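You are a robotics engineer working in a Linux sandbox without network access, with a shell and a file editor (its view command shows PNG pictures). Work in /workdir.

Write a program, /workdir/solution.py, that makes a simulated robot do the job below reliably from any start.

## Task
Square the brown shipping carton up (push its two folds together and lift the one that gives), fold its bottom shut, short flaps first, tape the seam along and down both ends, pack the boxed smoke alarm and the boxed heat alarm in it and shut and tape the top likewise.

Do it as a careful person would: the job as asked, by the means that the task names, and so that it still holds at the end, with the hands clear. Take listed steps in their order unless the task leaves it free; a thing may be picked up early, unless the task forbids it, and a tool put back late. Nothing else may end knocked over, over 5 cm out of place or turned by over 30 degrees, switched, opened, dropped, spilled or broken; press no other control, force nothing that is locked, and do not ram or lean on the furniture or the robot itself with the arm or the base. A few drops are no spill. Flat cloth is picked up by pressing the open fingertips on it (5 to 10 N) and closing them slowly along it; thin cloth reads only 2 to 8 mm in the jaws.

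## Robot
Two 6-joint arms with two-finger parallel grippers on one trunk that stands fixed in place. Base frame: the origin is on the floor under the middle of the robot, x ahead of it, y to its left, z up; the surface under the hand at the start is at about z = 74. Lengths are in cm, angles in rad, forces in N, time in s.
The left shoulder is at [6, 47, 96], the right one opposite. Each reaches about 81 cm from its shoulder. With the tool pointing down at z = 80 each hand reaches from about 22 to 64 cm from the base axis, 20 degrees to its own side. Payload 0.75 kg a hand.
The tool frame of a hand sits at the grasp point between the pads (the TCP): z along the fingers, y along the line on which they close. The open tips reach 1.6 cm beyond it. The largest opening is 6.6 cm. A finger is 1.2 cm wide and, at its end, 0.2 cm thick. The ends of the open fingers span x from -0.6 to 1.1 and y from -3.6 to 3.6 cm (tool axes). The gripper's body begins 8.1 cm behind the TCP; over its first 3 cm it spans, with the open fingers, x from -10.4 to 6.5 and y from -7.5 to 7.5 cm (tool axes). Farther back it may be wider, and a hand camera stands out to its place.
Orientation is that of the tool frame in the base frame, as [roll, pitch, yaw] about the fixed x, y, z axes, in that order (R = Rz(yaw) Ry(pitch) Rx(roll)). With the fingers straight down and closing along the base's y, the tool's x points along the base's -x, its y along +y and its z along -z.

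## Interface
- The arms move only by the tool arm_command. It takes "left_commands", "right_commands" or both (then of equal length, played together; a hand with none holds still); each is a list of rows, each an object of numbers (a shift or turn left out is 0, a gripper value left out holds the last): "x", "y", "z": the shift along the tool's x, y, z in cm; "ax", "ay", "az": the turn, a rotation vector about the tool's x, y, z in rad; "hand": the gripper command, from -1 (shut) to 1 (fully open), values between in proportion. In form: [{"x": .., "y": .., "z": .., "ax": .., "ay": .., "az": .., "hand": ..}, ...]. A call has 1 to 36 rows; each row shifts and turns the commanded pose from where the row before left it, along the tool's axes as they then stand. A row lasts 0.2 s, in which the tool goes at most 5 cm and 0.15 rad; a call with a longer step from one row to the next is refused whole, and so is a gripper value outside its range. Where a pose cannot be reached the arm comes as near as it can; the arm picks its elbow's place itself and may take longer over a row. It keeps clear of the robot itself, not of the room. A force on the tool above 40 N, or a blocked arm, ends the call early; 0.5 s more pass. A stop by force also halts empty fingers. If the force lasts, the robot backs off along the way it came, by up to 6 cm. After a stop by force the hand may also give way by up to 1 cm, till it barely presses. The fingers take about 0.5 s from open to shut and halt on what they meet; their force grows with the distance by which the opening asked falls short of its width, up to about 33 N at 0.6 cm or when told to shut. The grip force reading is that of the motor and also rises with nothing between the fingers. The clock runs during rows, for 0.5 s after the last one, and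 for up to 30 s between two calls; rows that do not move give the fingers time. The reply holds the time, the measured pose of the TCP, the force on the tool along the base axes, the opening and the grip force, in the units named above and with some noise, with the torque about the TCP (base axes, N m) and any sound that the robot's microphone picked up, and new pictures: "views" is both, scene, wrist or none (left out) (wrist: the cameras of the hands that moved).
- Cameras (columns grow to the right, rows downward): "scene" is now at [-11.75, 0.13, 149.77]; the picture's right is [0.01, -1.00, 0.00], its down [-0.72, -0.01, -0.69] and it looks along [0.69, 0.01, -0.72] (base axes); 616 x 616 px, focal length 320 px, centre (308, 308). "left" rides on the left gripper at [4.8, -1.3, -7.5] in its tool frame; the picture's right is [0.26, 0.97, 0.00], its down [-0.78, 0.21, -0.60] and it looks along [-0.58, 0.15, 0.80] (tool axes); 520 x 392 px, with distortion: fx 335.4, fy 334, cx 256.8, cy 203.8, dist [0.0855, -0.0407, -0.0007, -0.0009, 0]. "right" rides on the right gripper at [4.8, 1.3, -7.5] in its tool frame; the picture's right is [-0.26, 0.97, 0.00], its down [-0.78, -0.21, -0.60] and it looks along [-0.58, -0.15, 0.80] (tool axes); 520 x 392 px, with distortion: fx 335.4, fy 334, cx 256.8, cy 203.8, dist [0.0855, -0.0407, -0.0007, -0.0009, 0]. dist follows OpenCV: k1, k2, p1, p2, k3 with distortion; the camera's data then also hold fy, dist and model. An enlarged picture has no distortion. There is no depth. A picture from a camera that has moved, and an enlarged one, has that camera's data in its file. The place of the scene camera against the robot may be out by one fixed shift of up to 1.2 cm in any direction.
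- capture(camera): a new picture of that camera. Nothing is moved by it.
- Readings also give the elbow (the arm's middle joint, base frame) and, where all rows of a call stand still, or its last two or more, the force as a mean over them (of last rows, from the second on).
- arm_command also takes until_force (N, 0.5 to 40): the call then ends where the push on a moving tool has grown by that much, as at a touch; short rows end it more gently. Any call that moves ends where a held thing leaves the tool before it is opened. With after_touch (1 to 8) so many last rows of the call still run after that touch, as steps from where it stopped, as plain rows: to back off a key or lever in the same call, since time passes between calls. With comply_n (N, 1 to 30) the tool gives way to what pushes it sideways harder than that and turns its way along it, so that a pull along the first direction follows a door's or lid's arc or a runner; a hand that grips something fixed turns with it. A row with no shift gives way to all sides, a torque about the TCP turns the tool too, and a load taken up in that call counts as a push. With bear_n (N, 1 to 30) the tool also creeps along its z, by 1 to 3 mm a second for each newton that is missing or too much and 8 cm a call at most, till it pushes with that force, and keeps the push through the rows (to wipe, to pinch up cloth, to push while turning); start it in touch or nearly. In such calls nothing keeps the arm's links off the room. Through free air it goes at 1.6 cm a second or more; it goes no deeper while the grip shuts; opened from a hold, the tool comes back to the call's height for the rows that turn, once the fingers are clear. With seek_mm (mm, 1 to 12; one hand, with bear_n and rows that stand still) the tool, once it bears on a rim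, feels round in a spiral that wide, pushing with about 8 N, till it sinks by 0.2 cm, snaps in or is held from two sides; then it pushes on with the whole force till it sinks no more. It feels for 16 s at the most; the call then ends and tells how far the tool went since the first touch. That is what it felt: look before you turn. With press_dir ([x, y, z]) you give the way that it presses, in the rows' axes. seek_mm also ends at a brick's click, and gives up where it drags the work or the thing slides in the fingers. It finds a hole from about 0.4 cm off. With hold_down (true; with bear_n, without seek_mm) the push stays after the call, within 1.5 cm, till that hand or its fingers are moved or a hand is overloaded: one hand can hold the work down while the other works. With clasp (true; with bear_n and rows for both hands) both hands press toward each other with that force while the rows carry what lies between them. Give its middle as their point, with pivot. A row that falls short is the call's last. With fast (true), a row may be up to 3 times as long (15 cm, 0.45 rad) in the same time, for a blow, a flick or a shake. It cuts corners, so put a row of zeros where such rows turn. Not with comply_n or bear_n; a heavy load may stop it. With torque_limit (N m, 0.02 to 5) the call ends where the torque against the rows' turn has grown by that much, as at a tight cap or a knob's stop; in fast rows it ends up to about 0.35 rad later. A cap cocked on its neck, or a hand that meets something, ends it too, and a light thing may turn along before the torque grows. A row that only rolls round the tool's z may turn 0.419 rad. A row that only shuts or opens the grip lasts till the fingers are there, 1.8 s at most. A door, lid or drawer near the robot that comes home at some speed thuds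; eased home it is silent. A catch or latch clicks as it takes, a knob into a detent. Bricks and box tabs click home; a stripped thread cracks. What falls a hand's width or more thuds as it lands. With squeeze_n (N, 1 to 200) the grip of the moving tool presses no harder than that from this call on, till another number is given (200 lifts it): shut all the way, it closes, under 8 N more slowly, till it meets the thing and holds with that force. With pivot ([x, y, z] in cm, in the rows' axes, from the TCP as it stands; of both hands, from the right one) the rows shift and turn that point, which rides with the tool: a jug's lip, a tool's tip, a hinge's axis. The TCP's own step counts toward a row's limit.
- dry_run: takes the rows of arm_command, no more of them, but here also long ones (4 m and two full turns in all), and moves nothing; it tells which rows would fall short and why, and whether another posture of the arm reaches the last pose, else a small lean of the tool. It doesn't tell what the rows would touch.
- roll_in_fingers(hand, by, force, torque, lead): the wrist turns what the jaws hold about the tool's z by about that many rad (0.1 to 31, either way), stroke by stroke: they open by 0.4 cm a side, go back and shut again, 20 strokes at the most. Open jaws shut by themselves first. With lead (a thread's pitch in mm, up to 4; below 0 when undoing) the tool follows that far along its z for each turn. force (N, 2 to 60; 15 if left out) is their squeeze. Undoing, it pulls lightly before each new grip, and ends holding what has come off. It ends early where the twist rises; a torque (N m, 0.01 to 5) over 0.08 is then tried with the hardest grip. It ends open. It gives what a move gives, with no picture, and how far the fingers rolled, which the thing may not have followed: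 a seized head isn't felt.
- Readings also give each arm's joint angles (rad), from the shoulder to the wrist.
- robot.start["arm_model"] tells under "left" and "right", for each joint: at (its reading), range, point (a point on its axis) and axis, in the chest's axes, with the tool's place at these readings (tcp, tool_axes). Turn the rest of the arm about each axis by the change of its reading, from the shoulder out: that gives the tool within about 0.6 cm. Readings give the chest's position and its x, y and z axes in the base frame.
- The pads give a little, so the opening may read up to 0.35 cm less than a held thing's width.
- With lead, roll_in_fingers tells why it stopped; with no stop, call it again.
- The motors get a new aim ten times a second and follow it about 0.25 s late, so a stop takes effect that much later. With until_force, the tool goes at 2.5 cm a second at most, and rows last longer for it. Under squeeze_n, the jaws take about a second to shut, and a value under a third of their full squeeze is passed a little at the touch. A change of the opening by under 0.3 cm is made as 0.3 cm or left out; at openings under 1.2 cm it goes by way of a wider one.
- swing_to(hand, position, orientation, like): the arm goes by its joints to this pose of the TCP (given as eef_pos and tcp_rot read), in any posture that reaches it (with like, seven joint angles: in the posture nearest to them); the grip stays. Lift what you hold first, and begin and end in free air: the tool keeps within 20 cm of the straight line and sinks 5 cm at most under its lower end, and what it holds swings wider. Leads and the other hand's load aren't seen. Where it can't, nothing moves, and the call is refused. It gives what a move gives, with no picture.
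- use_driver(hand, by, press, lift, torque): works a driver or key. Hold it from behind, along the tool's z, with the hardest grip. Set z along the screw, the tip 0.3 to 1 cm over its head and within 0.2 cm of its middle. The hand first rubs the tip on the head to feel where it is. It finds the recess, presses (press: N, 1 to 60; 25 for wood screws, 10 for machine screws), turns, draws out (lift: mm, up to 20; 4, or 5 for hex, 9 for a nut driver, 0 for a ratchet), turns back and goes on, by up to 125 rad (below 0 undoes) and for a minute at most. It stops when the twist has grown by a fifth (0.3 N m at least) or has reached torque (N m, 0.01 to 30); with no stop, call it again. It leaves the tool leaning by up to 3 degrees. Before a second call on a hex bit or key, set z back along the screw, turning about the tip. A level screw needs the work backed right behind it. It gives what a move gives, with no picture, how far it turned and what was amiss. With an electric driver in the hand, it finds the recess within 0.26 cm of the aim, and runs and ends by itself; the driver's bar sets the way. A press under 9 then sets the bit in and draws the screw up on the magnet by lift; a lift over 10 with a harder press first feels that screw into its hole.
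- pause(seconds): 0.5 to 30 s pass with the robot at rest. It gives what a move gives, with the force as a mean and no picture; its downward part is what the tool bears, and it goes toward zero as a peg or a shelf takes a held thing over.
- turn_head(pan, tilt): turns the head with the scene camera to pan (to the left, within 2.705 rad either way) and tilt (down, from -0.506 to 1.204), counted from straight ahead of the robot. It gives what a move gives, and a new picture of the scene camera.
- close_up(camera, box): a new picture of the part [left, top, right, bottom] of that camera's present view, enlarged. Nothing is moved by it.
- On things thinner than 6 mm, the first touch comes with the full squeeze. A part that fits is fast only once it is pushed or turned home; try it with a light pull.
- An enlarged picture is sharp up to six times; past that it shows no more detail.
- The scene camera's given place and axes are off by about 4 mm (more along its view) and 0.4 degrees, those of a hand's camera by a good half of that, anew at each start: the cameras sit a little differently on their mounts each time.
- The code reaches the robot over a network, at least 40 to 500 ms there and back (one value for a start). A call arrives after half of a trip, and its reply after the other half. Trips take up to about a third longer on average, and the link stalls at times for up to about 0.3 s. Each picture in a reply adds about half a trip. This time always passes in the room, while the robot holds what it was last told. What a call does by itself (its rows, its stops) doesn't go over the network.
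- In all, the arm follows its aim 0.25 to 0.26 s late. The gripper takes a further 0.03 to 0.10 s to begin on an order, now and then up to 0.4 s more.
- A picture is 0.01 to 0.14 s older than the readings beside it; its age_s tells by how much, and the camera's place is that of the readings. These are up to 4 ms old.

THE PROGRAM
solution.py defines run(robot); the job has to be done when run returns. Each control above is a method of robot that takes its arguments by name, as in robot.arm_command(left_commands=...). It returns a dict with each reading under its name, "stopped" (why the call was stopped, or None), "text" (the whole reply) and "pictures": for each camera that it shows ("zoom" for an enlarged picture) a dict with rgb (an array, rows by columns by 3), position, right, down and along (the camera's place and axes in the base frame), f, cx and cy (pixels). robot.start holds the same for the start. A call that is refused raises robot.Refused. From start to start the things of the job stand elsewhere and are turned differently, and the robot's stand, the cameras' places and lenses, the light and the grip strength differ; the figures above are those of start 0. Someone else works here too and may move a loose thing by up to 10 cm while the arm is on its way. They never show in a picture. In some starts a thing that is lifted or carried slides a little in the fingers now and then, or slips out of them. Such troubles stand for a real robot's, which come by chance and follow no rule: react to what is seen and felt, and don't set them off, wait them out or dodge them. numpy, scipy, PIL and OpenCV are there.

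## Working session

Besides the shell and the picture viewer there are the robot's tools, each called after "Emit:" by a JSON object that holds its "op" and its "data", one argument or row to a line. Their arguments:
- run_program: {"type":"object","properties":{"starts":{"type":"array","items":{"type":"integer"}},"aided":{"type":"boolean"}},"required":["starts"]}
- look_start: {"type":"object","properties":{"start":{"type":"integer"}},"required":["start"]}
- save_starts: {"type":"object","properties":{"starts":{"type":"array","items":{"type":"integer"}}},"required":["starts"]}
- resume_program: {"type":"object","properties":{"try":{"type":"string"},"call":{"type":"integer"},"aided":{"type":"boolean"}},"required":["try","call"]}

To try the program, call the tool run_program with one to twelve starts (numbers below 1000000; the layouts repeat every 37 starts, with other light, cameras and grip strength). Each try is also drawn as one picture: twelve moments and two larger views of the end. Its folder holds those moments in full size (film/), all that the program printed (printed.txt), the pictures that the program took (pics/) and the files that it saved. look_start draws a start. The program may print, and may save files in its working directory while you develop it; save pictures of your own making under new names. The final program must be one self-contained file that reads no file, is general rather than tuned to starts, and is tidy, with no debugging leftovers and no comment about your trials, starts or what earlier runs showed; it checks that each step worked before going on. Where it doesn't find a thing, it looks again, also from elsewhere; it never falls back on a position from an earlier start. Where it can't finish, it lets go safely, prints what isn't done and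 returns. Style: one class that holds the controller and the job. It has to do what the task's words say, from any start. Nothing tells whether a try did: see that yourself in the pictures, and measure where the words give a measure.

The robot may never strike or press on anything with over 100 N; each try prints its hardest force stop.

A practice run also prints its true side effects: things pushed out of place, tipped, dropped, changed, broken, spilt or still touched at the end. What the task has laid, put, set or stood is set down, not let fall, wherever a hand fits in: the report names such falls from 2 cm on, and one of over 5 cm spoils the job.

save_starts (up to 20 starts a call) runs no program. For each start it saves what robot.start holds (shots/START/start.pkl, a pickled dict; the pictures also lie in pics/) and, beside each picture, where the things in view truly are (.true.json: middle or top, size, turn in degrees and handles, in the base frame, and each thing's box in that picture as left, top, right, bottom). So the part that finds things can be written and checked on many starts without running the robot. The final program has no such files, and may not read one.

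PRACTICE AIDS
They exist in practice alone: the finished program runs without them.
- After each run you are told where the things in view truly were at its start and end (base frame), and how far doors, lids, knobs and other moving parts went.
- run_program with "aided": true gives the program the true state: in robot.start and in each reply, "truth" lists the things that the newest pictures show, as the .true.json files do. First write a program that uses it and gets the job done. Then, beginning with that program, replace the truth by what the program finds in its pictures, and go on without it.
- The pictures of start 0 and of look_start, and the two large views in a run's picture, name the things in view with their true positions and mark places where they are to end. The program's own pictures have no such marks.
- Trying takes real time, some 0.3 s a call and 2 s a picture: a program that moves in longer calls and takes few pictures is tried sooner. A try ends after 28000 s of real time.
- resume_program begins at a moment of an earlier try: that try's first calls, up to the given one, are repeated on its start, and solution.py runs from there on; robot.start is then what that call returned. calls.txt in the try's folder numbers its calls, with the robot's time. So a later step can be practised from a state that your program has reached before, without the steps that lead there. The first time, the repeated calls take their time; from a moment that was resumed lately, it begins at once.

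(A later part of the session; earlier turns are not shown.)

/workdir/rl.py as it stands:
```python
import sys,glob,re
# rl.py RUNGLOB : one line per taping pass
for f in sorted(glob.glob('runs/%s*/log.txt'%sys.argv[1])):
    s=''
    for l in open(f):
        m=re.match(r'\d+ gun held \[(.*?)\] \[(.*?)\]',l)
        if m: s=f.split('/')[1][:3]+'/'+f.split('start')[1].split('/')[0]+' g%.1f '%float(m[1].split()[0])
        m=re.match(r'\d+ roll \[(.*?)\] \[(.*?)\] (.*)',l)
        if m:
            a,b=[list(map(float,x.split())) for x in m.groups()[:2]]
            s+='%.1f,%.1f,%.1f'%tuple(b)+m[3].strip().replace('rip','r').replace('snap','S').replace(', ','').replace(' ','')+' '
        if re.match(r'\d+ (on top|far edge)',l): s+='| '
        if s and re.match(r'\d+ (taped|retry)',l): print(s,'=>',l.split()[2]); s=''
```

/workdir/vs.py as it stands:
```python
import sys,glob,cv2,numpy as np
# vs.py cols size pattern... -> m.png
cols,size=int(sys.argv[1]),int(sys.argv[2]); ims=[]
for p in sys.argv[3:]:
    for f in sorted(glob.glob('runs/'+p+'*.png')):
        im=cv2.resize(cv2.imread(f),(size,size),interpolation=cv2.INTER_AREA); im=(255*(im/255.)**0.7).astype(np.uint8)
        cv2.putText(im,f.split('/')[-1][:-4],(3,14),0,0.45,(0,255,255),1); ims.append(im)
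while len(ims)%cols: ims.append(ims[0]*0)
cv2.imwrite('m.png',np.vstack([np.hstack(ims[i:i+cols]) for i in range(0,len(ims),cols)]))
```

Emit:
{"op": "run_program", "data": {
  "starts": [55,58,59,60,61,62,63,64,65,66,67,68],
  "aided": true
}}

```text
start 55: the program ran to its end; ended at 1466 s after 714 calls; force stops 0; side effects: none; picture: runs/128_start55/film.png
truly, at the start (base frame, cm): brown shipping carton middle [44.0, -5.5, 74.2], turned -90.0 degrees; boxed smoke alarm middle [48.3, 14.7, 79.2], turned -145.0 degrees; brown shipping carton inside top [38.3, -5.5, 82.8], turned -90.0 degrees; boxed heat alarm middle [48.6, 25.2, 79.2], turned 161.0 degrees; brown shipping carton left bottom flap middle [33.8, -2.0, 74.9], turned to 0.0 degrees (shut 90.0, open 0.0); brown shipping carton front bottom flap middle [33.4, -5.5, 74.2], turned to 0.0 degrees (shut 90.0, open 0.0); brown shipping carton back bottom flap middle [33.4, -22.5, 75.2], turned to 0.0 degrees (shut 90.0, open 0.0); brown shipping carton left wall middle [44.0, -2.0, 74.9], turned to 2.0 degrees (shut 90.0, open 0.0); brown shipping carton back wall middle [44.0, -22.5, 75.2], turned to 178.0 degrees (shut 90.0, open 0.0); brown shipping carton left top flap middle [54.2, -2.0, 74.9], turned to 0.0 degrees (shut 90.0, open 0.0); brown shipping carton front top flap middle [54.6, -5.5, 74.2], turned to 0.0 degrees (shut 90.0, open 0.0); brown shipping carton back top flap middle [54.6, -22.5, 75.2], turned to 0.0 degrees (shut 90.0, open 0.0)
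truly, at the end (base frame, cm): brown shipping carton middle [44.4, -8.3, 80.5], turned -43.0 degrees; boxed smoke alarm middle [42.2, -17.8, 79.9], turned -39.0 degrees; boxed heat alarm middle [33.6, -10.0, 79.9], turned 139.0 degrees; brown shipping carton back top flap middle [35.4, -17.7, 86.9], turned to 89.4 degrees (shut 90.0, open 0.0); brown shipping carton right top flap middle [44.1, -20.0, 86.4], turned to 89.9 degrees (shut 90.0, open 0.0); brown shipping carton back wall middle [32.4, -20.9, 80.5], turned to 90.0 degrees (shut 90.0, open 0.0); brown shipping carton right wall middle [47.2, -23.0, 80.5], turned to 90.0 degrees (shut 90.0, open 0.0); brown shipping carton front top flap middle [41.4, -11.4, 86.8], turned to 90.2 degrees (shut 90.0, open 0.0); brown shipping carton left top flap middle [32.7, -9.2, 86.4], turned to 89.9 degrees (shut 90.0, open 0.0); red tape gun middle [48.3, -48.3, 76.9], turned 6.0 degrees
truly, parts that move: brown shipping carton left bottom flap turns from 90 (shut) to 0 (open) degrees: 0 at the start, -0.2 to 100.3 on the way, 89.7 at the end; brown shipping carton front bottom flap turns from 90 (shut) to 0 (open) degrees: 0 at the start, -3.1 to 90.3 on the way, 90 at the end; brown shipping carton back bottom flap turns from 90 (shut) to 0 (open) degrees: 0 at the start, -2.1 to 90.3 on the way, 90 at the end; brown shipping carton left wall turns from 90 (shut) to 0 (open) degrees: 2 at the start, 2 to 135 on the way, 90 at the end; brown shipping carton back wall turns from 90 (shut) to 0 (open) degrees: 178 at the start, 45 to 178 on the way, 90 at the end; brown shipping carton left top flap turns from 90 (shut) to 0 (open) degrees: 0 at the start, 0 to 97.9 on the way, 89.9 at the end; brown shipping carton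 front top flap turns from 90 (shut) to 0 (open) degrees: 0 at the start, -7.5 to 90.3 on the way, 90.2 at the end; brown shipping carton back top flap turns from 90 (shut) to 0 (open) degrees: 0 at the start, -4.6 to 90.3 on the way, 89.4 at the end
449 retry tape the tape has a gap  | (38.0 -13.8 80.5|47) wall - B - - - 90 T 90 90 90 90
515 retry tape the tape has a gap  | (38.0 -14.0 80.5|47) wall - B - - - 90 T 90 90 90 90
581 retry tape the tape has a gap  | (38.2 -14.2 80.5|47) wall - B - - - 90 T 90 90 90 90
647 retry tape the tape has a gap  | (38.3 -14.4 80.5|47) wall - B - - - 90 T 90 90 90 90
714 end  | (38.4 -14.6 80.5|47) wall - B - - - 90 T 90 90 90 89

start 58: the program ran to its end; ended at 1063 s after 463 calls; force stops 0; side effects: none; picture: runs/128_start58/film.png
truly, at the start (base frame, cm): brown shipping carton middle [40.0, -6.4, 74.2], turned -78.0 degrees; boxed smoke alarm middle [36.4, 11.9, 79.2], turned 14.0 degrees; brown shipping carton inside top [34.4, -7.6, 82.8], turned -78.0 degrees; boxed heat alarm middle [54.9, 16.4, 79.2], turned 180.0 degrees; brown shipping carton front bottom flap middle [29.6, -8.7, 74.2], turned to 0.0 degrees (shut 90.0, open 0.0); brown shipping carton back bottom flap middle [33.2, -25.3, 75.2], turned to 0.0 degrees (shut 90.0, open 0.0); brown shipping carton left bottom flap middle [29.3, -5.1, 74.9], turned to 0.0 degrees (shut 90.0, open 0.0); brown shipping carton back wall middle [43.6, -23.0, 75.2], turned to 178.0 degrees (shut 90.0, open 0.0); brown shipping carton left wall middle [39.3, -3.0, 74.9], turned to 2.0 degrees (shut 90.0, open 0.0); brown shipping carton front top flap middle [50.4, -4.2, 74.2], turned to 0.0 degrees (shut 90.0, open 0.0); brown shipping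 carton left top flap middle [49.3, -0.8, 74.9], turned to 0.0 degrees (shut 90.0, open 0.0); brown shipping carton back top flap middle [54.0, -20.8, 75.2], turned to 0.0 degrees (shut 90.0, open 0.0)
truly, at the end (base frame, cm): brown shipping carton middle [43.7, -8.2, 80.5], turned -44.0 degrees; boxed smoke alarm middle [42.3, -18.0, 79.9], turned -42.0 degrees; boxed heat alarm middle [33.9, -9.8, 79.9], turned -42.0 degrees; brown shipping carton back top flap middle [34.7, -17.6, 86.8], turned to 90.1 degrees (shut 90.0, open 0.0); brown shipping carton right top flap middle [43.3, -19.9, 86.4], turned to 90.0 degrees (shut 90.0, open 0.0); brown shipping carton back wall middle [31.7, -20.7, 80.5], turned to 90.3 degrees (shut 90.0, open 0.0); brown shipping carton right wall middle [46.4, -22.9, 80.5], turned to 89.7 degrees (shut 90.0, open 0.0); brown shipping carton front top flap middle [40.7, -11.3, 86.8], turned to 90.3 degrees (shut 90.0, open 0.0); brown shipping carton left top flap middle [32.0, -9.0, 86.4], turned to 90.0 degrees (shut 90.0, open 0.0); red tape gun middle [48.3, -59.2, 76.9], turned 7.0 degrees
truly, parts that move: brown shipping carton front bottom flap turns from 90 (shut) to 0 (open) degrees: 0 at the start, -4.4 to 90.3 on the way, 90 at the end; brown shipping carton back bottom flap turns from 90 (shut) to 0 (open) degrees: 0 at the start, -1.9 to 90.3 on the way, 90 at the end; brown shipping carton left bottom flap turns from 90 (shut) to 0 (open) degrees: 0 at the start, 0 to 106.7 on the way, 89.7 at the end; brown shipping carton back wall turns from 90 (shut) to 0 (open) degrees: 178 at the start, 45 to 178 on the way, 90.3 at the end; brown shipping carton left wall turns from 90 (shut) to 0 (open) degrees: 2 at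 the start, 2 to 135 on the way, 89.7 at the end; brown shipping carton front top flap turns from 90 (shut) to 0 (open) degrees: 0 at the start, -6.8 to 90.3 on the way, 90.3 at the end; brown shipping carton left top flap turns from 90 (shut) to 0 (open) degrees: 0 at the start, -1.5 to 98 on the way, 90 at the end; brown shipping carton back top flap turns from 90 (shut) to 0 (open) degrees: 0 at the start, -7 to 90.3 on the way, 90.1 at the end
463 end  | (37.7 -14.4 80.5|46) wall - B - - - 90 T 90 90 90 90

start 59: the program ran to its end; ended at 952 s after 498 calls; force stops 0; side effects: none; picture: runs/128_start59/film.png
truly, at the start (base frame, cm): brown shipping carton middle [47.3, -10.0, 74.2], turned -90.0 degrees; boxed smoke alarm middle [32.7, 12.4, 79.2], turned 73.0 degrees; brown shipping carton inside top [41.6, -10.0, 82.8], turned -90.0 degrees; boxed heat alarm middle [47.5, 12.1, 79.2], turned 43.0 degrees; brown shipping carton left bottom flap middle [37.0, -6.5, 74.9], turned to 0.0 degrees (shut 90.0, open 0.0); brown shipping carton front bottom flap middle [36.6, -10.0, 74.2], turned to 0.0 degrees (shut 90.0, open 0.0); brown shipping carton back bottom flap middle [36.7, -27.0, 75.2], turned to 0.0 degrees (shut 90.0, open 0.0); brown shipping carton left wall middle [47.2, -6.4, 74.9], turned to 2.0 degrees (shut 90.0, open 0.0); brown shipping carton back wall middle [47.4, -26.9, 75.2], turned to 178.0 degrees (shut 90.0, open 0.0); brown shipping carton left top flap middle [57.5, -6.4, 74.9], turned to 0.0 degrees (shut 90.0, open 0.0); brown shipping carton front top flap middle [57.9, -9.9, 74.2], turned to 0.0 degrees (shut 90.0, open 0.0); brown shipping carton back top flap middle [58.0, -26.9, 75.2],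 turned to 0.0 degrees (shut 90.0, open 0.0)
truly, at the end (base frame, cm): brown shipping carton middle [43.5, -7.2, 80.5], turned -35.0 degrees; boxed smoke alarm middle [42.9, -17.0, 79.9], turned -32.0 degrees; boxed heat alarm middle [33.6, -10.7, 79.9], turned 148.0 degrees; brown shipping carton back top flap middle [35.9, -17.7, 86.8], turned to 89.7 degrees (shut 90.0, open 0.0); brown shipping carton right top flap middle [44.9, -18.7, 86.4], turned to 89.7 degrees (shut 90.0, open 0.0); brown shipping carton back wall middle [33.4, -21.3, 80.5], turned to 89.6 degrees (shut 90.0, open 0.0); brown shipping carton left top flap middle [32.0, -9.7, 86.4], turned to 89.7 degrees (shut 90.0, open 0.0); brown shipping carton front top flap middle [41.0, -10.7, 87.0], turned to 88.0 degrees (shut 90.0, open 0.0); brown shipping carton right wall middle [48.4, -21.3, 80.5], turned to 90.4 degrees (shut 90.0, open 0.0); red tape gun middle [48.3, -48.4, 76.9], turned 5.0 degrees
truly, parts that move: brown shipping carton left bottom flap turns from 90 (shut) to 0 (open) degrees: 0 at the start, 0 to 96.4 on the way, 89.7 at the end; brown shipping carton front bottom flap turns from 90 (shut) to 0 (open) degrees: 0 at the start, -5.8 to 90.3 on the way, 90 at the end; brown shipping carton back bottom flap turns from 90 (shut) to 0 (open) degrees: 0 at the start, -2.7 to 90.1 on the way, 90 at the end; brown shipping carton left wall turns from 90 (shut) to 0 (open) degrees: 2 at the start, 2 to 133.8 on the way, 90.4 at the end; brown shipping carton back wall turns from 90 (shut) to 0 (open) degrees: 178 at the start, 46.2 to 178 on the way, 89.6 at the end; brown shipping carton left top flap turns from 90 (shut) to 0 (open) degrees: 0 at the start, 0 to 95.5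 on the way, 89.7 at the end; brown shipping carton front top flap turns from 90 (shut) to 0 (open) degrees: 0 at the start, -6.6 to 90 on the way, 88 at the end; brown shipping carton back top flap turns from 90 (shut) to 0 (open) degrees: 0 at the start, -9.5 to 90.3 on the way, 89.7 at the end
498 end  | (38.5 -14.2 80.5|55) wall - B - - - - T 90 90 88 90

start 60: the program ran to its end; ended at 826 s after 464 calls; force stops 0; side effects: none; picture: runs/128_start60/film.png
truly, at the start (base frame, cm): boxed smoke alarm middle [34.6, 9.2, 79.2], turned 108.0 degrees; brown shipping carton inside top [34.7, -17.2, 82.8], turned -73.0 degrees; boxed heat alarm middle [55.4, 6.4, 79.2], turned -167.0 degrees; brown shipping carton left bottom flap middle [29.4, -15.2, 74.9], turned to 0.0 degrees (shut 90.0, open 0.0); brown shipping carton front bottom flap middle [30.0, -18.6, 74.2], turned to 0.0 degrees (shut 90.0, open 0.0); brown shipping carton left wall middle [39.2, -12.2, 74.9], turned to 2.0 degrees (shut 90.0, open 0.0); brown shipping carton back bottom flap middle [35.0, -34.9, 75.2], turned to 0.0 degrees (shut 90.0, open 0.0); brown shipping carton left top flap middle [48.9, -9.1, 74.9], turned to 0.0 degrees (shut 90.0, open 0.0); brown shipping carton back wall middle [45.2, -31.8, 75.2], turned to 178.0 degrees (shut 90.0, open 0.0); brown shipping carton front top flap middle [50.4, -12.4, 74.2], turned to 0.0 degrees (shut 90.0, open 0.0); brown shipping carton back top flap middle [55.3, -28.6, 75.2], turned to 0.0 degrees (shut 90.0, open 0.0)
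truly, at the end (base frame, cm): brown shipping carton middle [43.1, -7.9, 80.5], turned -42.0 degrees; brown shipping carton back top flap middle [34.6, -17.8, 86.8], turned to 90.2 degrees (shut 90.0, open 0.0); brown shipping carton right top flap middle [43.2, -19.8, 86.4], turned to 90.0 degrees (shut 90.0, open 0.0); brown shipping carton back wall middle [31.8, -21.0, 80.5], turned to 91.3 degrees (shut 90.0, open 0.0); brown shipping carton right wall middle [46.5, -22.6, 80.5], turned to 88.7 degrees (shut 90.0, open 0.0); brown shipping carton front top flap middle [40.2, -11.1, 86.8], turned to 90.3 degrees (shut 90.0, open 0.0); brown shipping carton left top flap middle [31.6, -9.2, 86.4], turned to 90.0 degrees (shut 90.0, open 0.0); red tape gun middle [43.2, -64.1, 76.9], turned 4.0 degrees
truly, parts that move: brown shipping carton left bottom flap turns from 90 (shut) to 0 (open) degrees: 0 at the start, 0 to 100.3 on the way, 89.7 at the end; brown shipping carton front bottom flap turns from 90 (shut) to 0 (open) degrees: 0 at the start, -3.5 to 90.3 on the way, 90 at the end; brown shipping carton left wall turns from 90 (shut) to 0 (open) degrees: 2 at the start, 2 to 135 on the way, 88.7 at the end; brown shipping carton back bottom flap turns from 90 (shut) to 0 (open) degrees: 0 at the start, -5 to 90.3 on the way, 90 at the end; brown shipping carton left top flap turns from 90 (shut) to 0 (open) degrees: 0 at the start, 0 to 97.9 on the way, 90 at the end; brown shipping carton back wall turns from 90 (shut) to 0 (open) degrees: 178 at the start, 45 to 178 on the way, 91.3 at the end; brown shipping carton front top flap turns from 90 (shut) to 0 (open) degrees: 0 at the start, -9.3 to 90.3 on the way, 90.3 at the end; brown shipping carton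 back top flap turns from 90 (shut) to 0 (open) degrees: 0 at the start, -7.5 to 90.3 on the way, 90.2 at the end
464 end  | (37.5 -14.4 80.5|48) wall - B - - - 90 T 90 90 90 90

start 61: the program ran to its end; ended at 1028 s after 491 calls; force stops 0; side effects: none; picture: runs/128_start61/film.png
truly, at the start (base frame, cm): boxed smoke alarm middle [37.6, 9.0, 79.2], turned -17.0 degrees; brown shipping carton inside top [32.8, -12.1, 82.8], turned -91.0 degrees; boxed heat alarm middle [60.8, 3.9, 79.2], turned 156.0 degrees; brown shipping carton left bottom flap middle [28.3, -8.6, 74.9], turned to 0.0 degrees (shut 90.0, open 0.0); brown shipping carton front bottom flap middle [27.9, -12.1, 74.2], turned to 0.0 degrees (shut 90.0, open 0.0); brown shipping carton left wall middle [38.5, -8.7, 74.9], turned to 2.0 degrees (shut 90.0, open 0.0); brown shipping carton back bottom flap middle [27.7, -29.1, 75.2], turned to 0.0 degrees (shut 90.0, open 0.0); brown shipping carton back wall middle [38.3, -29.2, 75.2], turned to 178.0 degrees (shut 90.0, open 0.0); brown shipping carton left top flap middle [48.8, -8.8, 74.9], turned to 0.0 degrees (shut 90.0, open 0.0); brown shipping carton front top flap middle [49.1, -12.3, 74.2], turned to 0.0 degrees (shut 90.0, open 0.0); brown shipping carton back top flap middle [48.9, -29.3, 75.2], turned to 0.0 degrees (shut 90.0, open 0.0)
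truly, at the end (base frame, cm): brown shipping carton middle [43.9, -8.2, 80.5], turned -42.0 degrees; brown shipping carton back top flap middle [35.3, -18.0, 86.8], turned to 89.8 degrees (shut 90.0, open 0.0); brown shipping carton right top flap middle [44.0, -19.9, 86.4], turned to 89.7 degrees (shut 90.0, open 0.0); brown shipping carton back wall middle [32.4, -21.2, 80.5], turned to 90.4 degrees (shut 90.0, open 0.0); brown shipping carton front top flap middle [41.1, -11.4, 86.8], turned to 90.0 degrees (shut 90.0, open 0.0); brown shipping carton right wall middle [47.3, -22.8, 80.5], turned to 89.6 degrees (shut 90.0, open 0.0); brown shipping carton left top flap middle [32.3, -9.4, 86.4], turned to 89.7 degrees (shut 90.0, open 0.0); red tape gun middle [48.2, -58.8, 76.9], turned 4.0 degrees
truly, parts that move: brown shipping carton left bottom flap turns from 90 (shut) to 0 (open) degrees: 0 at the start, 0 to 99.6 on the way, 89.7 at the end; brown shipping carton front bottom flap turns from 90 (shut) to 0 (open) degrees: 0 at the start, -4.9 to 90.3 on the way, 90 at the end; brown shipping carton left wall turns from 90 (shut) to 0 (open) degrees: 2 at the start, 2 to 135 on the way, 89.6 at the end; brown shipping carton back bottom flap turns from 90 (shut) to 0 (open) degrees: 0 at the start, -4.4 to 90.2 on the way, 90 at the end; brown shipping carton back wall turns from 90 (shut) to 0 (open) degrees: 178 at the start, 45 to 178 on the way, 90.4 at the end; brown shipping carton left top flap turns from 90 (shut) to 0 (open) degrees: 0 at the start, 0 to 97.8 on the way, 89.7 at the end; brown shipping carton front top flap turns from 90 (shut) to 0 (open) degrees: 0 at the start, -9.7 to 90 on the way, 90 at the end; brown shipping carton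 back top flap turns from 90 (shut) to 0 (open) degrees: 0 at the start, -9 to 90.3 on the way, 89.8 at the end
246 retry tape a thing slipped out of the fingers  | (37.9 -14.5 88.9|51) wall - B - - - - T - - 1 -
257 fallen tape gun (46.6 -58.5 74.0|27) 0.29 0.93  
418 fallen tape gun (46.5 -58.5 74.0|27) 0.29 0.94  
491 end  | (38.1 -14.7 80.5|48) wall - B - - - 90 T 90 90 90 90

start 62: the program ran to its end; ended at 1048 s after 513 calls; force stops 0; side effects: none; picture: runs/128_start62/film.png
truly, at the start (base frame, cm): brown shipping carton middle [34.1, -13.3, 74.2], turned -92.0 degrees; boxed smoke alarm middle [30.5, 14.9, 79.2], turned 122.0 degrees; brown shipping carton inside top [28.4, -13.1, 82.8], turned -92.0 degrees; boxed heat alarm middle [49.0, 9.8, 79.2], turned 39.0 degrees; brown shipping carton left wall middle [34.3, -9.8, 74.9], turned to 2.0 degrees (shut 90.0, open 0.0); brown shipping carton left bottom flap middle [24.0, -9.5, 74.9], turned to 0.0 degrees (shut 90.0, open 0.0); brown shipping carton front bottom flap middle [23.5, -12.9, 74.2], turned to 0.0 degrees (shut 90.0, open 0.0); brown shipping carton back wall middle [33.5, -30.3, 75.2], turned to 178.0 degrees (shut 90.0, open 0.0); brown shipping carton left top flap middle [44.5, -10.2, 74.9], turned to 0.0 degrees (shut 90.0, open 0.0); brown shipping carton back bottom flap middle [22.9, -29.9, 75.2], turned to 0.0 degrees (shut 90.0, open 0.0); brown shipping carton front top flap middle [44.8, -13.7, 74.2], turned to 0.0 degrees (shut 90.0, open 0.0); brown shipping carton back top flap middle [44.2, -30.7, 75.2], turned to 0.0 degrees (shut 90.0, open 0.0)
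truly, at the end (base frame, cm): brown shipping carton middle [43.5, -8.2, 80.5], turned -44.0 degrees; boxed smoke alarm middle [41.5, -18.3, 79.9], turned 135.0 degrees; boxed heat alarm middle [33.4, -10.3, 79.9], turned 136.0 degrees; brown shipping carton back top flap middle [34.6, -17.7, 86.8], turned to 90.2 degrees (shut 90.0, open 0.0); brown shipping carton right top flap middle [43.2, -20.0, 86.4], turned to 90.0 degrees (shut 90.0, open 0.0); brown shipping carton back wall middle [31.6, -20.8, 80.5], turned to 90.8 degrees (shut 90.0, open 0.0); brown shipping carton right wall middle [46.3, -23.0, 80.5], turned to 89.2 degrees (shut 90.0, open 0.0); brown shipping carton front top flap middle [40.5, -11.3, 86.8], turned to 90.2 degrees (shut 90.0, open 0.0); brown shipping carton left top flap middle [32.0, -9.0, 86.4], turned to 90.0 degrees (shut 90.0, open 0.0); red tape gun middle [43.4, -53.5, 76.9], turned 5.0 degrees
truly, parts that move: brown shipping carton left wall turns from 90 (shut) to 0 (open) degrees: 2 at the start, 2 to 133.6 on the way, 89.2 at the end; brown shipping carton left bottom flap turns from 90 (shut) to 0 (open) degrees: 0 at the start, 0 to 99.7 on the way, 89.8 at the end; brown shipping carton front bottom flap turns from 90 (shut) to 0 (open) degrees: 0 at the start, -4.3 to 90.3 on the way, 90 at the end; brown shipping carton back wall turns from 90 (shut) to 0 (open) degrees: 178 at the start, 46.4 to 178 on the way, 90.8 at the end; brown shipping carton left top flap turns from 90 (shut) to 0 (open) degrees: 0 at the start, 0 to 97.9 on the way, 90 at the end; brown shipping carton back bottom flap turns from 90 (shut) to 0 (open) degrees: 0 at the start, -4.6 to 90.3 on the way, 90 at the end; brown shipping carton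 front top flap turns from 90 (shut) to 0 (open) degrees: 0 at the start, -8.4 to 90.3 on the way, 90.2 at the end; brown shipping carton back top flap turns from 90 (shut) to 0 (open) degrees: 0 at the start, -7.2 to 90.3 on the way, 90.2 at the end
110 retry square_up the carton did not open  |  [36.7 -2.1 74.9] [ 37.4 -22.6  75.2] wall 2 B 0 - 0 0 T 0 - 0 0
513 end  | (37.5 -14.5 80.5|46) wall - B - - - 90 T 90 90 90 90

start 63: the program ran to its end; ended at 876 s after 499 calls; force stops 0; side effects: none; picture: runs/128_start63/film.png
truly, at the start (base frame, cm): brown shipping carton middle [43.7, -8.4, 74.2], turned -79.0 degrees; boxed smoke alarm middle [41.7, 24.9, 79.2], turned -30.0 degrees; brown shipping carton inside top [38.1, -9.5, 82.8], turned -79.0 degrees; boxed heat alarm middle [52.4, 12.9, 79.2], turned 33.0 degrees; brown shipping carton left bottom flap middle [33.0, -7.0, 74.9], turned to 0.0 degrees (shut 90.0, open 0.0); brown shipping carton front bottom flap middle [33.3, -10.5, 74.2], turned to 0.0 degrees (shut 90.0, open 0.0); brown shipping carton left wall middle [43.0, -5.0, 74.9], turned to 2.0 degrees (shut 90.0, open 0.0); brown shipping carton back bottom flap middle [36.6, -27.2, 75.2], turned to 0.0 degrees (shut 90.0, open 0.0); brown shipping carton back wall middle [47.0, -25.1, 75.2], turned to 178.0 degrees (shut 90.0, open 0.0); brown shipping carton left top flap middle [53.1, -3.0, 74.9], turned to 0.0 degrees (shut 90.0, open 0.0); brown shipping carton front top flap middle [54.2, -6.4, 74.2], turned to 0.0 degrees (shut 90.0, open 0.0); brown shipping carton back top flap middle [57.4, -23.0, 75.2], turned to 0.0 degrees (shut 90.0, open 0.0)
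truly, at the end (base frame, cm): brown shipping carton middle [44.0, -7.9, 80.5], turned -42.0 degrees; boxed smoke alarm middle [41.9, -18.0, 79.9], turned -43.0 degrees; boxed heat alarm middle [34.0, -10.3, 79.9], turned 138.0 degrees; brown shipping carton back top flap middle [35.3, -17.6, 86.8], turned to 89.9 degrees (shut 90.0, open 0.0); brown shipping carton right top flap middle [44.1, -19.6, 86.4], turned to 89.7 degrees (shut 90.0, open 0.0); brown shipping carton back wall middle [32.4, -20.8, 80.5], turned to 90.1 degrees (shut 90.0, open 0.0); brown shipping carton front top flap middle [41.1, -11.1, 86.8], turned to 89.9 degrees (shut 90.0, open 0.0); brown shipping carton right wall middle [47.3, -22.5, 80.5], turned to 89.9 degrees (shut 90.0, open 0.0); brown shipping carton left top flap middle [32.4, -9.0, 86.4], turned to 89.7 degrees (shut 90.0, open 0.0); red tape gun middle [49.0, -48.6, 76.9], turned 4.0 degrees
truly, parts that move: brown shipping carton left bottom flap turns from 90 (shut) to 0 (open) degrees: 0 at the start, 0 to 99.8 on the way, 89.7 at the end; brown shipping carton front bottom flap turns from 90 (shut) to 0 (open) degrees: 0 at the start, -4.4 to 90.3 on the way, 90 at the end; brown shipping carton left wall turns from 90 (shut) to 0 (open) degrees: 2 at the start, 2 to 134.1 on the way, 89.9 at the end; brown shipping carton back bottom flap turns from 90 (shut) to 0 (open) degrees: 0 at the start, -3.8 to 90.2 on the way, 90 at the end; brown shipping carton back wall turns from 90 (shut) to 0 (open) degrees: 178 at the start, 45.9 to 178 on the way, 90.1 at the end; brown shipping carton left top flap turns from 90 (shut) to 0 (open) degrees: 0 at the start, 0 to 97.8 on the way, 89.7 at the end; brown shipping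 carton front top flap turns from 90 (shut) to 0 (open) degrees: 0 at the start, -8.8 to 90 on the way, 89.9 at the end; brown shipping carton back top flap turns from 90 (shut) to 0 (open) degrees: 0 at the start, -8.2 to 90.3 on the way, 89.9 at the end
62 retry park_boxes a thing slipped out of the fingers  |  [43.  -5.  74.9] [ 47.  -25.1  75.2] wall 2 B 0 -0 0 0 T 0 - 0 0
70 fallen heat alarm (64.6 13.9 74.0|54) 0.09 0.62  
499 end  | (38.2 -14.4 80.5|48) wall - B - - - 90 T 90 90 90 90

start 64: the program ran to its end; ended at 913 s after 517 calls; force stops 0; side effects: none; picture: runs/128_start64/film.png
truly, at the start (base frame, cm): boxed smoke alarm middle [35.4, 9.4, 79.2], turned 143.0 degrees; brown shipping carton inside top [30.2, -17.9, 82.8], turned -86.0 degrees; boxed heat alarm middle [50.2, 5.0, 79.2], turned -54.0 degrees; brown shipping carton back top flap middle [47.7, -33.7, 75.2], turned to 0.0 degrees (shut 90.0, open 0.0); brown shipping carton back wall middle [37.1, -34.5, 75.2], turned to 178.0 degrees (shut 90.0, open 0.0); brown shipping carton front top flap middle [46.5, -16.7, 74.2], turned to 0.0 degrees (shut 90.0, open 0.0); brown shipping carton left top flap middle [45.8, -13.3, 74.9], turned to 0.0 degrees (shut 90.0, open 0.0); brown shipping carton back bottom flap middle [26.5, -35.2, 75.2], turned to 0.0 degrees (shut 90.0, open 0.0); carton leaflet middle [71.1, -38.1, 87.3], turned -87.0 degrees; brown shipping carton left wall middle [35.6, -14.0, 74.9], turned to 2.0 degrees (shut 90.0, open 0.0); brown shipping carton front bottom flap middle [25.3, -18.3, 74.2], turned to 0.0 degrees (shut 90.0, open 0.0); brown shipping carton left bottom flap middle [25.4, -14.8, 74.9], turned to 0.0 degrees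 (shut 90.0, open 0.0); red tape gun middle [42.4, -63.8, 76.9], turned 5.0 degrees
truly, at the end (base frame, cm): brown shipping carton middle [43.0, -7.1, 80.5], turned -40.0 degrees; brown shipping carton back top flap middle [34.6, -17.2, 86.8], turned to 90.0 degrees (shut 90.0, open 0.0); brown shipping carton right top flap middle [43.5, -18.9, 86.4], turned to 89.7 degrees (shut 90.0, open 0.0); brown shipping carton back wall middle [31.9, -20.5, 80.5], turned to 90.2 degrees (shut 90.0, open 0.0); brown shipping carton front top flap middle [40.2, -10.5, 86.8], turned to 90.0 degrees (shut 90.0, open 0.0); brown shipping carton right wall middle [46.8, -21.6, 80.5], turned to 89.8 degrees (shut 90.0, open 0.0); brown shipping carton left top flap middle [31.4, -8.8, 86.4], turned to 89.7 degrees (shut 90.0, open 0.0)
truly, parts that move: brown shipping carton back top flap turns from 90 (shut) to 0 (open) degrees: 0 at the start, -9.5 to 90.3 on the way, 90 at the end; brown shipping carton back wall turns from 90 (shut) to 0 (open) degrees: 178 at the start, 45 to 178 on the way, 90.2 at the end; brown shipping carton front top flap turns from 90 (shut) to 0 (open) degrees: 0 at the start, -8.7 to 90 on the way, 90 at the end; brown shipping carton left top flap turns from 90 (shut) to 0 (open) degrees: 0 at the start, 0 to 97.9 on the way, 89.7 at the end; brown shipping carton back bottom flap turns from 90 (shut) to 0 (open) degrees: 0 at the start, -4.6 to 90.3 on the way, 90 at the end; brown shipping carton left wall turns from 90 (shut) to 0 (open) degrees: 2 at the start, 2 to 135 on the way, 89.8 at the end; brown shipping carton front bottom flap turns from 90 (shut) to 0 (open) degrees: 0 at the start, -4.2 to 90.3 on the way, 90 at the end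; brown shipping carton left bottom flap turns from 90 (shut) to 0 (open) degrees: 0 at the start, 0 to 100.7 on the way, 89.7 at the end
430 retry tape the tape gun has slid in the fingers  | (37.5 -13.8 80.5|50) [28.1 -6.  80.5] [ 31.9 -20.5  80.5] wall 90 B - - - - T 90 90 89 90 gun x -13.5 tilt 105
517 end  | (37.5 -13.8 80.5|50) wall - B - - - - T 90 90 90 90

start 65: the program ran to its end; ended at 905 s after 454 calls; force stops 0; side effects: none; picture: runs/128_start65/film.png
truly, at the start (base frame, cm): brown shipping carton middle [38.1, -9.1, 74.2], turned -94.0 degrees; boxed smoke alarm middle [32.9, 25.1, 79.2], turned -140.0 degrees; brown shipping carton inside top [32.4, -8.7, 82.8], turned -94.0 degrees; boxed heat alarm middle [43.8, 10.5, 79.2], turned -11.0 degrees; brown shipping carton left bottom flap middle [28.1, -4.9, 74.9], turned to 0.0 degrees (shut 90.0, open 0.0); brown shipping carton left wall middle [38.3, -5.6, 74.9], turned to 2.0 degrees (shut 90.0, open 0.0); brown shipping carton front bottom flap middle [27.5, -8.4, 74.2], turned to 0.0 degrees (shut 90.0, open 0.0); brown shipping carton left top flap middle [48.6, -6.3, 74.9], turned to 0.0 degrees (shut 90.0, open 0.0); brown shipping carton back bottom flap middle [26.4, -25.3, 75.2], turned to 0.0 degrees (shut 90.0, open 0.0); brown shipping carton front top flap middle [48.7, -9.8, 74.2], turned to 0.0 degrees (shut 90.0, open 0.0); brown shipping carton back wall middle [37.0, -26.1, 75.2], turned to 178.0 degrees (shut 90.0, open 0.0); brown shipping carton back top flap middle [47.6, -26.8, 75.2], turned to 0.0 degrees (shut 90.0, open 0.0); carton leaflet middle [70.3, -2.2, 87.3], turned -74.0 degrees
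truly, at the end (base frame, cm): brown shipping carton middle [43.4, -8.3, 80.5], turned -43.0 degrees; boxed smoke alarm middle [41.8, -18.7, 79.9], turned 136.0 degrees; boxed heat alarm middle [33.7, -10.6, 79.9], turned 135.0 degrees; brown shipping carton back top flap middle [34.6, -17.9, 86.8], turned to 90.2 degrees (shut 90.0, open 0.0); brown shipping carton right top flap middle [43.3, -20.1, 86.4], turned to 90.0 degrees (shut 90.0, open 0.0); brown shipping carton back wall middle [31.6, -21.0, 80.5], turned to 90.2 degrees (shut 90.0, open 0.0); red tape gun middle [42.9, -49.0, 76.9], turned 4.0 degrees; brown shipping carton right wall middle [46.4, -23.0, 80.5], turned to 89.8 degrees (shut 90.0, open 0.0); brown shipping carton front top flap middle [40.5, -11.5, 86.8], turned to 90.3 degrees (shut 90.0, open 0.0); brown shipping carton left top flap middle [31.8, -9.3, 86.4], turned to 90.0 degrees (shut 90.0, open 0.0)
truly, parts that move: brown shipping carton left bottom flap turns from 90 (shut) to 0 (open) degrees: 0 at the start, 0 to 105.6 on the way, 89.7 at the end; brown shipping carton left wall turns from 90 (shut) to 0 (open) degrees: 2 at the start, 2 to 135 on the way, 89.8 at the end; brown shipping carton front bottom flap turns from 90 (shut) to 0 (open) degrees: 0 at the start, -3.7 to 90.3 on the way, 90 at the end; brown shipping carton left top flap turns from 90 (shut) to 0 (open) degrees: 0 at the start, 0 to 98 on the way, 90 at the end; brown shipping carton back bottom flap turns from 90 (shut) to 0 (open) degrees: 0 at the start, -5 to 90.3 on the way, 90 at the end; brown shipping carton front top flap turns from 90 (shut) to 0 (open) degrees: 0 at the start, -8.5 to 90.3 on the way, 90.3 at the end; brown shipping carton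 back wall turns from 90 (shut) to 0 (open) degrees: 178 at the start, 45 to 178 on the way, 90.2 at the end; brown shipping carton back top flap turns from 90 (shut) to 0 (open) degrees: 0 at the start, -7 to 90.3 on the way, 90.2 at the end
454 end  | (37.5 -14.7 80.5|47) wall - B - - - 90 T 90 90 90 90

start 66: the program ran to its end; ended at 907 s after 494 calls; force stops 0; side effects: none; picture: runs/128_start66/film.png
truly, at the start (base frame, cm): boxed smoke alarm middle [38.9, -0.7, 79.2], turned -50.0 degrees; brown shipping carton inside top [42.6, -24.1, 82.8], turned -99.0 degrees; boxed heat alarm middle [51.5, -4.8, 79.2], turned 87.0 degrees; brown shipping carton front bottom flap middle [37.7, -23.3, 74.2], turned to 0.0 degrees (shut 90.0, open 0.0); brown shipping carton back bottom flap middle [34.9, -40.0, 75.2], turned to 0.0 degrees (shut 90.0, open 0.0); brown shipping carton left bottom flap middle [38.7, -19.9, 74.9], turned to 0.0 degrees (shut 90.0, open 0.0); brown shipping carton back wall middle [45.4, -41.8, 75.2], turned to 178.0 degrees (shut 90.0, open 0.0); brown shipping carton left wall middle [48.8, -21.5, 74.9], turned to 2.0 degrees (shut 90.0, open 0.0); brown shipping carton left top flap middle [58.9, -23.2, 74.9], turned to 0.0 degrees (shut 90.0, open 0.0); brown shipping carton front top flap middle [58.7, -26.7, 74.2], turned to 0.0 degrees (shut 90.0, open 0.0); brown shipping carton back top flap middle [55.9, -43.5, 75.2], turned to 0.0 degrees (shut 90.0, open 0.0)
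truly, at the end (base frame, cm): brown shipping carton middle [43.3, -6.4, 80.5], turned -31.0 degrees; brown shipping carton back top flap middle [36.8, -17.7, 86.8], turned to 90.1 degrees (shut 90.0, open 0.0); brown shipping carton back wall middle [34.5, -21.4, 80.5], turned to 91.0 degrees (shut 90.0, open 0.0); brown shipping carton right top flap middle [45.6, -18.0, 86.4], turned to 90.0 degrees (shut 90.0, open 0.0); brown shipping carton left top flap middle [32.2, -9.8, 86.4], turned to 90.0 degrees (shut 90.0, open 0.0); brown shipping carton front top flap middle [41.0, -10.1, 86.8], turned to 90.2 degrees (shut 90.0, open 0.0); brown shipping carton right wall middle [49.3, -20.2, 80.5], turned to 89.0 degrees (shut 90.0, open 0.0)
truly, parts that move: brown shipping carton front bottom flap turns from 90 (shut) to 0 (open) degrees: 0 at the start, -3.6 to 90.3 on the way, 90 at the end; brown shipping carton back bottom flap turns from 90 (shut) to 0 (open) degrees: 0 at the start, -3.9 to 90.3 on the way, 90 at the end; brown shipping carton left bottom flap turns from 90 (shut) to 0 (open) degrees: 0 at the start, 0 to 98.5 on the way, 89.7 at the end; brown shipping carton back wall turns from 90 (shut) to 0 (open) degrees: 178 at the start, 45.4 to 178 on the way, 91 at the end; brown shipping carton left wall turns from 90 (shut) to 0 (open) degrees: 2 at the start, 2 to 134.6 on the way, 89 at the end; brown shipping carton left top flap turns from 90 (shut) to 0 (open) degrees: 0 at the start, 0 to 97.3 on the way, 90 at the end; brown shipping carton front top flap turns from 90 (shut) to 0 (open) degrees: 0 at the start, -7.7 to 90.3 on the way, 90.2 at the end; brown shipping carton back top flap turns from 90 (shut) to 0 (open) degrees: 0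 at the start, -7.7 to 90.3 on the way, 90.1 at the end
494 end  | (38.9 -13.9 80.5|59) wall - B - - - 90 T 90 90 90 90

start 67: the program ran to its end; ended at 1171 s after 509 calls; force stops 0; side effects: none; picture: runs/128_start67/film.png
truly, at the start (base frame, cm): brown shipping carton middle [37.5, -16.9, 74.2], turned -100.0 degrees; boxed smoke alarm middle [32.8, 5.4, 79.2], turned 35.0 degrees; brown shipping carton inside top [31.9, -15.9, 82.8], turned -100.0 degrees; boxed heat alarm middle [43.5, 8.8, 79.2], turned 91.0 degrees; brown shipping carton left bottom flap middle [28.0, -11.7, 74.9], turned to 0.0 degrees (shut 90.0, open 0.0); brown shipping carton left wall middle [38.1, -13.5, 74.9], turned to 2.0 degrees (shut 90.0, open 0.0); brown shipping carton front bottom flap middle [27.0, -15.1, 74.2], turned to 0.0 degrees (shut 90.0, open 0.0); brown shipping carton back bottom flap middle [24.1, -31.8, 75.2], turned to 0.0 degrees (shut 90.0, open 0.0); brown shipping carton back wall middle [34.6, -33.7, 75.2], turned to 178.0 degrees (shut 90.0, open 0.0); brown shipping carton left top flap middle [48.2, -15.2, 74.9], turned to 0.0 degrees (shut 90.0, open 0.0); brown shipping carton front top flap middle [48.0, -18.8, 74.2], turned to 0.0 degrees (shut 90.0, open 0.0); brown shipping carton back top flap middle [45.0, -35.5, 75.2], turned to 0.0 degrees (shut 90.0, open 0.0)
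truly, at the end (base frame, cm): brown shipping carton middle [43.8, -8.4, 80.5], turned -42.0 degrees; boxed smoke alarm middle [41.9, -18.5, 79.9], turned -47.0 degrees; brown shipping carton inside top [38.0, -14.8, 74.8], turned -42.0 degrees; boxed heat alarm middle [33.7, -10.8, 79.9], turned -46.0 degrees; brown shipping carton back top flap middle [35.1, -18.1, 86.8], turned to 90.0 degrees (shut 90.0, open 0.0); brown shipping carton right top flap middle [43.8, -20.1, 86.4], turned to 89.8 degrees (shut 90.0, open 0.0); brown shipping carton back wall middle [32.2, -21.3, 80.5], turned to 90.1 degrees (shut 90.0, open 0.0); brown shipping carton front top flap middle [40.9, -11.6, 86.8], turned to 90.1 degrees (shut 90.0, open 0.0); brown shipping carton right wall middle [47.0, -23.0, 80.5], turned to 89.9 degrees (shut 90.0, open 0.0); brown shipping carton left top flap middle [32.2, -9.6, 86.4], turned to 89.8 degrees (shut 90.0, open 0.0); red tape gun middle [43.1, -59.0, 76.9], turned 2.0 degrees
truly, parts that move: brown shipping carton left bottom flap turns from 90 (shut) to 0 (open) degrees: 0 at the start, 0 to 101.9 on the way, 89.7 at the end; brown shipping carton left wall turns from 90 (shut) to 0 (open) degrees: 2 at the start, 2 to 135 on the way, 89.9 at the end; brown shipping carton front bottom flap turns from 90 (shut) to 0 (open) degrees: 0 at the start, -4.5 to 90.3 on the way, 90 at the end; brown shipping carton back bottom flap turns from 90 (shut) to 0 (open) degrees: 0 at the start, -6.1 to 90.3 on the way, 90 at the end; brown shipping carton back wall turns from 90 (shut) to 0 (open) degrees: 178 at the start, 45 to 178 on the way, 90.1 at the end; brown shipping carton left top flap turns from 90 (shut) to 0 (open) degrees: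 0 at the start, 0 to 98 on the way, 89.8 at the end; brown shipping carton front top flap turns from 90 (shut) to 0 (open) degrees: 0 at the start, -10.1 to 90.2 on the way, 90.1 at the end; brown shipping carton back top flap turns from 90 (shut) to 0 (open) degrees: 0 at the start, -8.9 to 90.3 on the way, 90 at the end
67 retry park_boxes the left hand ran into something  |  [ 38.1 -13.5  74.9] [ 34.6 -33.7  75.2] wall 2 B 0 - 0 0 T - - - 0
83 fallen heat alarm (53.5 9.1 74.0|89) -0.10 0.80  
509 end  | (38.0 -14.9 80.5|48) wall - B - - - 90 T 90 90 90 90

start 68: the program ran to its end; ended at 830 s after 464 calls; force stops 0; side effects: none; picture: runs/128_start68/film.png
truly, at the start (base frame, cm): brown shipping carton middle [39.0, -5.5, 74.2], turned -90.0 degrees; boxed smoke alarm middle [32.1, 23.0, 79.2], turned -50.0 degrees; brown shipping carton inside top [33.3, -5.5, 82.8], turned -90.0 degrees; boxed heat alarm middle [49.2, 20.3, 79.2], turned 155.0 degrees; brown shipping carton front bottom flap middle [28.4, -5.5, 74.2], turned to 0.0 degrees (shut 90.0, open 0.0); brown shipping carton left bottom flap middle [28.8, -2.0, 74.9], turned to 0.0 degrees (shut 90.0, open 0.0); brown shipping carton back bottom flap middle [28.4, -22.5, 75.2], turned to 0.0 degrees (shut 90.0, open 0.0); brown shipping carton left wall middle [39.0, -2.0, 74.9], turned to 2.0 degrees (shut 90.0, open 0.0); brown shipping carton back wall middle [39.0, -22.5, 75.2], turned to 178.0 degrees (shut 90.0, open 0.0); brown shipping carton left top flap middle [49.2, -2.0, 74.9], turned to 0.0 degrees (shut 90.0, open 0.0); brown shipping carton front top flap middle [49.6, -5.5, 74.2], turned to 0.0 degrees (shut 90.0, open 0.0); brown shipping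 carton back top flap middle [49.6, -22.5, 75.2], turned to 0.0 degrees (shut 90.0, open 0.0)
truly, at the end (base frame, cm): brown shipping carton middle [44.1, -7.2, 80.5], turned -40.0 degrees; boxed smoke alarm middle [42.6, -17.2, 79.9], turned -35.0 degrees; boxed heat alarm middle [34.0, -9.4, 79.9], turned 143.0 degrees; brown shipping carton back top flap middle [35.8, -17.3, 86.8], turned to 89.9 degrees (shut 90.0, open 0.0); brown shipping carton right top flap middle [44.6, -19.0, 86.4], turned to 89.8 degrees (shut 90.0, open 0.0); brown shipping carton back wall middle [33.1, -20.6, 80.5], turned to 90.2 degrees (shut 90.0, open 0.0); red tape gun middle [42.8, -48.4, 76.9], turned 7.0 degrees; brown shipping carton front top flap middle [41.4, -10.6, 86.8], turned to 90.0 degrees (shut 90.0, open 0.0); brown shipping carton right wall middle [48.0, -21.7, 80.5], turned to 89.8 degrees (shut 90.0, open 0.0); brown shipping carton left top flap middle [32.6, -8.9, 86.4], turned to 89.8 degrees (shut 90.0, open 0.0)
truly, parts that move: brown shipping carton front bottom flap turns from 90 (shut) to 0 (open) degrees: 0 at the start, -3.6 to 90.3 on the way, 90 at the end; brown shipping carton left bottom flap turns from 90 (shut) to 0 (open) degrees: 0 at the start, 0 to 100.3 on the way, 89.7 at the end; brown shipping carton back bottom flap turns from 90 (shut) to 0 (open) degrees: 0 at the start, -1.7 to 90.2 on the way, 90 at the end; brown shipping carton left wall turns from 90 (shut) to 0 (open) degrees: 2 at the start, 2 to 134.6 on the way, 89.8 at the end; brown shipping carton back wall turns from 90 (shut) to 0 (open) degrees: 178 at the start, 45.4 to 178 on the way, 90.2 at the end; brown shipping carton left top flap turns from 90 (shut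) to 0 (open) degrees: 0 at the start, 0 to 97.7 on the way, 89.8 at the end; brown shipping carton front top flap turns from 90 (shut) to 0 (open) degrees: 0 at the start, -5.9 to 90.1 on the way, 90 at the end; brown shipping carton back top flap turns from 90 (shut) to 0 (open) degrees: 0 at the start, -7.9 to 90.3 on the way, 89.9 at the end
464 end  | (38.6 -13.9 80.5|50) wall - B - - - 90 T 90 90 90 90
```

```bash
cd /workdir && python3 rl.py 128_start55; python3 rl.py 128_start59; python3 rl.py 128_start66; ls runs/128_start55 | grep -E 'g(44|51|58|64|71)[0-9].*png' | tr '\n' ' '; ls runs/128_start55/pics | tail -3; python3 vs.py 3 520 128_start55/g449 128_start55/g515 128_start55/g714 128_start59/g498 128_start66/g494 128_start68/g464
```

```text
128/55 g-5.2 0.1,-0.1,0.2r -0.1,-0.0,-0.1r 0.3,0.8,0.4r 0.2,0.9,0.3 0.9,4.6,0.6 -0.1,0.2,-0.4r -0.1,-0.2,-0.0rr | 0.1,-0.1,0.1rrrrr 0.0,-0.2,0.0r -0.4,1.1,-1.9 | 0.1,-0.3,0.0r 0.2,-0.3,0.1r 0.1,-0.0,0.1 0.2,0.1,-0.0 0.1,0.2,-0.0S -0.1,-0.2,0.2  => 1.00
128/55 g-5.2 0.3,0.2,0.1r -0.1,-0.0,-0.1r 0.4,0.8,0.6r 0.5,1.1,0.7 0.8,4.7,0.8 -0.3,-0.1,-0.5 -0.1,0.1,-0.0r | 0.2,0.4,0.2rrrrr -0.4,1.5,-1.3 | -0.0,0.1,-0.0r 0.2,0.0,0.1r 0.2,-0.0,0.0 0.2,0.1,0.0 0.2,0.2,0.0S 0.1,0.4,0.1  => -0.30
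128/55 g-5.2 0.4,0.2,0.1r -0.0,-0.1,-0.2r 0.5,0.9,0.7r 0.8,4.2,1.0 -0.2,0.1,-0.7r 0.0,-0.0,0.0rr | 0.3,0.3,0.2rrrrr -0.3,1.5,-1.4 | -0.1,0.1,-0.2r 0.1,0.1,-0.2r 0.1,-0.1,-0.1 0.2,0.0,-0.2 0.2,0.2,-0.1S -0.1,0.3,-0.1  => -0.00
128/55 g-5.2 0.5,0.1,0.2r -0.0,-0.0,-0.1r 0.5,1.2,0.9r 0.8,4.6,1.0 -0.3,-0.1,-0.7r 0.0,-0.1,0.0r | 0.4,0.7,0.2rrrrr -0.3,1.7,-1.5 | 0.2,0.0,0.0r 0.3,-0.0,0.1r 0.4,-0.0,0.2 0.6,0.1,0.3 0.5,0.2,0.3S 0.2,0.5,0.2  => -0.30
128/55 g-5.2 0.3,0.0,0.1r -0.1,-0.0,-0.1r 0.4,0.9,0.7r 1.0,4.1,1.1 -0.3,0.2,-0.6r 0.1,0.2,0.0rr | 0.2,0.3,0.1rrrrr -0.1,0.3,-0.1 -0.8,1.4,-2.1 | -0.3,-0.3,-0.2r -0.2,-0.1,-0.1r -0.1,-0.1,-0.1 0.1,0.1,-0.1 0.0,0.2,-0.1S -0.1,0.4,-0.0  => -0.20
128/55 g-5.3 0.5,0.1,0.2r 0.1,-0.1,-0.1r 0.5,0.9,0.7r 1.1,4.1,1.0 -0.2,-0.0,-0.6r 0.2,0.1,0.0rr | 0.2,0.5,0.1rrrrr -0.3,1.7,-1.6 | 0.0,0.1,-0.4r 0.0,-0.1,-0.3r 0.1,-0.0,-0.2 0.3,0.1,-0.2 0.3,0.2,-0.2S -0.1,0.6,-0.1  => 0.00
128/59 g-5.1 0.1,0.7,-0.2r -0.2,0.5,-0.4r -0.3,0.1,-0.4r -0.2,0.2,-0.2 0.0,0.9,0.1r 0.5,2.1,0.6 0.0,0.2,-0.3r -0.2,-0.2,-0.1rr | 0.0,-0.8,0.2rrrrr 0.2,-0.8,0.1r 0.2,-0.3,0.1 0.1,0.5,-1.4 | 0.2,-0.4,0.2r 0.5,-0.1,0.7r 0.3,-0.1,0.5 0.3,-0.1,0.3 0.3,-0.0,0.3 0.2,0.1,0.2S 0.1,-0.5,-0.0  => 1.00
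128/59 g-5.2 0.3,0.5,0.2r 0.1,0.2,-0.2r 0.1,0.2,0.1r 0.2,0.7,0.3 0.3,0.9,0.4 1.1,4.3,1.1 0.0,0.1,-0.1r -0.0,-0.3,-0.1rr | 0.7,-0.7,0.3rrrrr 0.7,-0.9,0.1r 0.8,-0.7,0.1 0.4,0.2,-1.1 | 1.0,-0.0,0.1r 1.1,-0.1,0.5r 0.9,-0.1,0.5 0.9,-0.1,0.4 0.8,0.0,0.3S 0.8,-0.8,0.1  => 1.00
128/66 g-4.7 0.3,0.6,0.3r -0.1,0.1,-0.1r 0.0,0.1,-0.1r 0.3,0.7,0.6r 0.4,1.0,0.5 0.9,4.6,0.5 0.1,0.0,-0.1r -0.2,-0.4,-0.1rr | -0.0,-0.6,0.3rrrrr 0.1,-0.9,0.1r 0.2,-0.8,0.1 -0.0,0.6,-0.8 0.0,0.4,-1.7 | 0.4,-0.5,0.1r 0.5,-0.2,0.5r 0.4,-0.2,0.4 0.3,-0.2,0.2 0.3,-0.0,0.2S 0.2,-0.6,-0.1  => 1.00
128/66 g-4.6 0.2,0.4,0.1r -0.1,0.0,-0.4r -0.2,0.0,-0.3r -0.0,0.2,0.1 0.3,0.9,0.6r 0.9,4.3,0.8 -0.1,0.0,-0.1 -0.2,-0.6,-0.0rr | 0.2,-1.2,0.4rrrrr 0.3,-1.2,0.2r 0.5,-1.2,0.3 0.4,-1.2,0.3 -0.1,0.0,-1.1 0.0,-0.2,-1.4 | 0.4,-0.6,0.2r 0.5,-0.4,0.8r 0.6,-0.2,0.5 0.5,-0.1,0.4S 0.6,-1.1,0.2  => 1.00
g447_carton.png g449_retry.png g513_carton.png g515_retry.png g516_carton.png g519_still.png g581_retry.png g582_carton.png g585_still.png g588_tape_gun.png g589_carton.png g645_carton.png g647_retry.png g648_carton.png g710_carton.png g713_tape_gun.png g714_end.png 770_zoom.png
771_zoom.json
771_zoom.png
```

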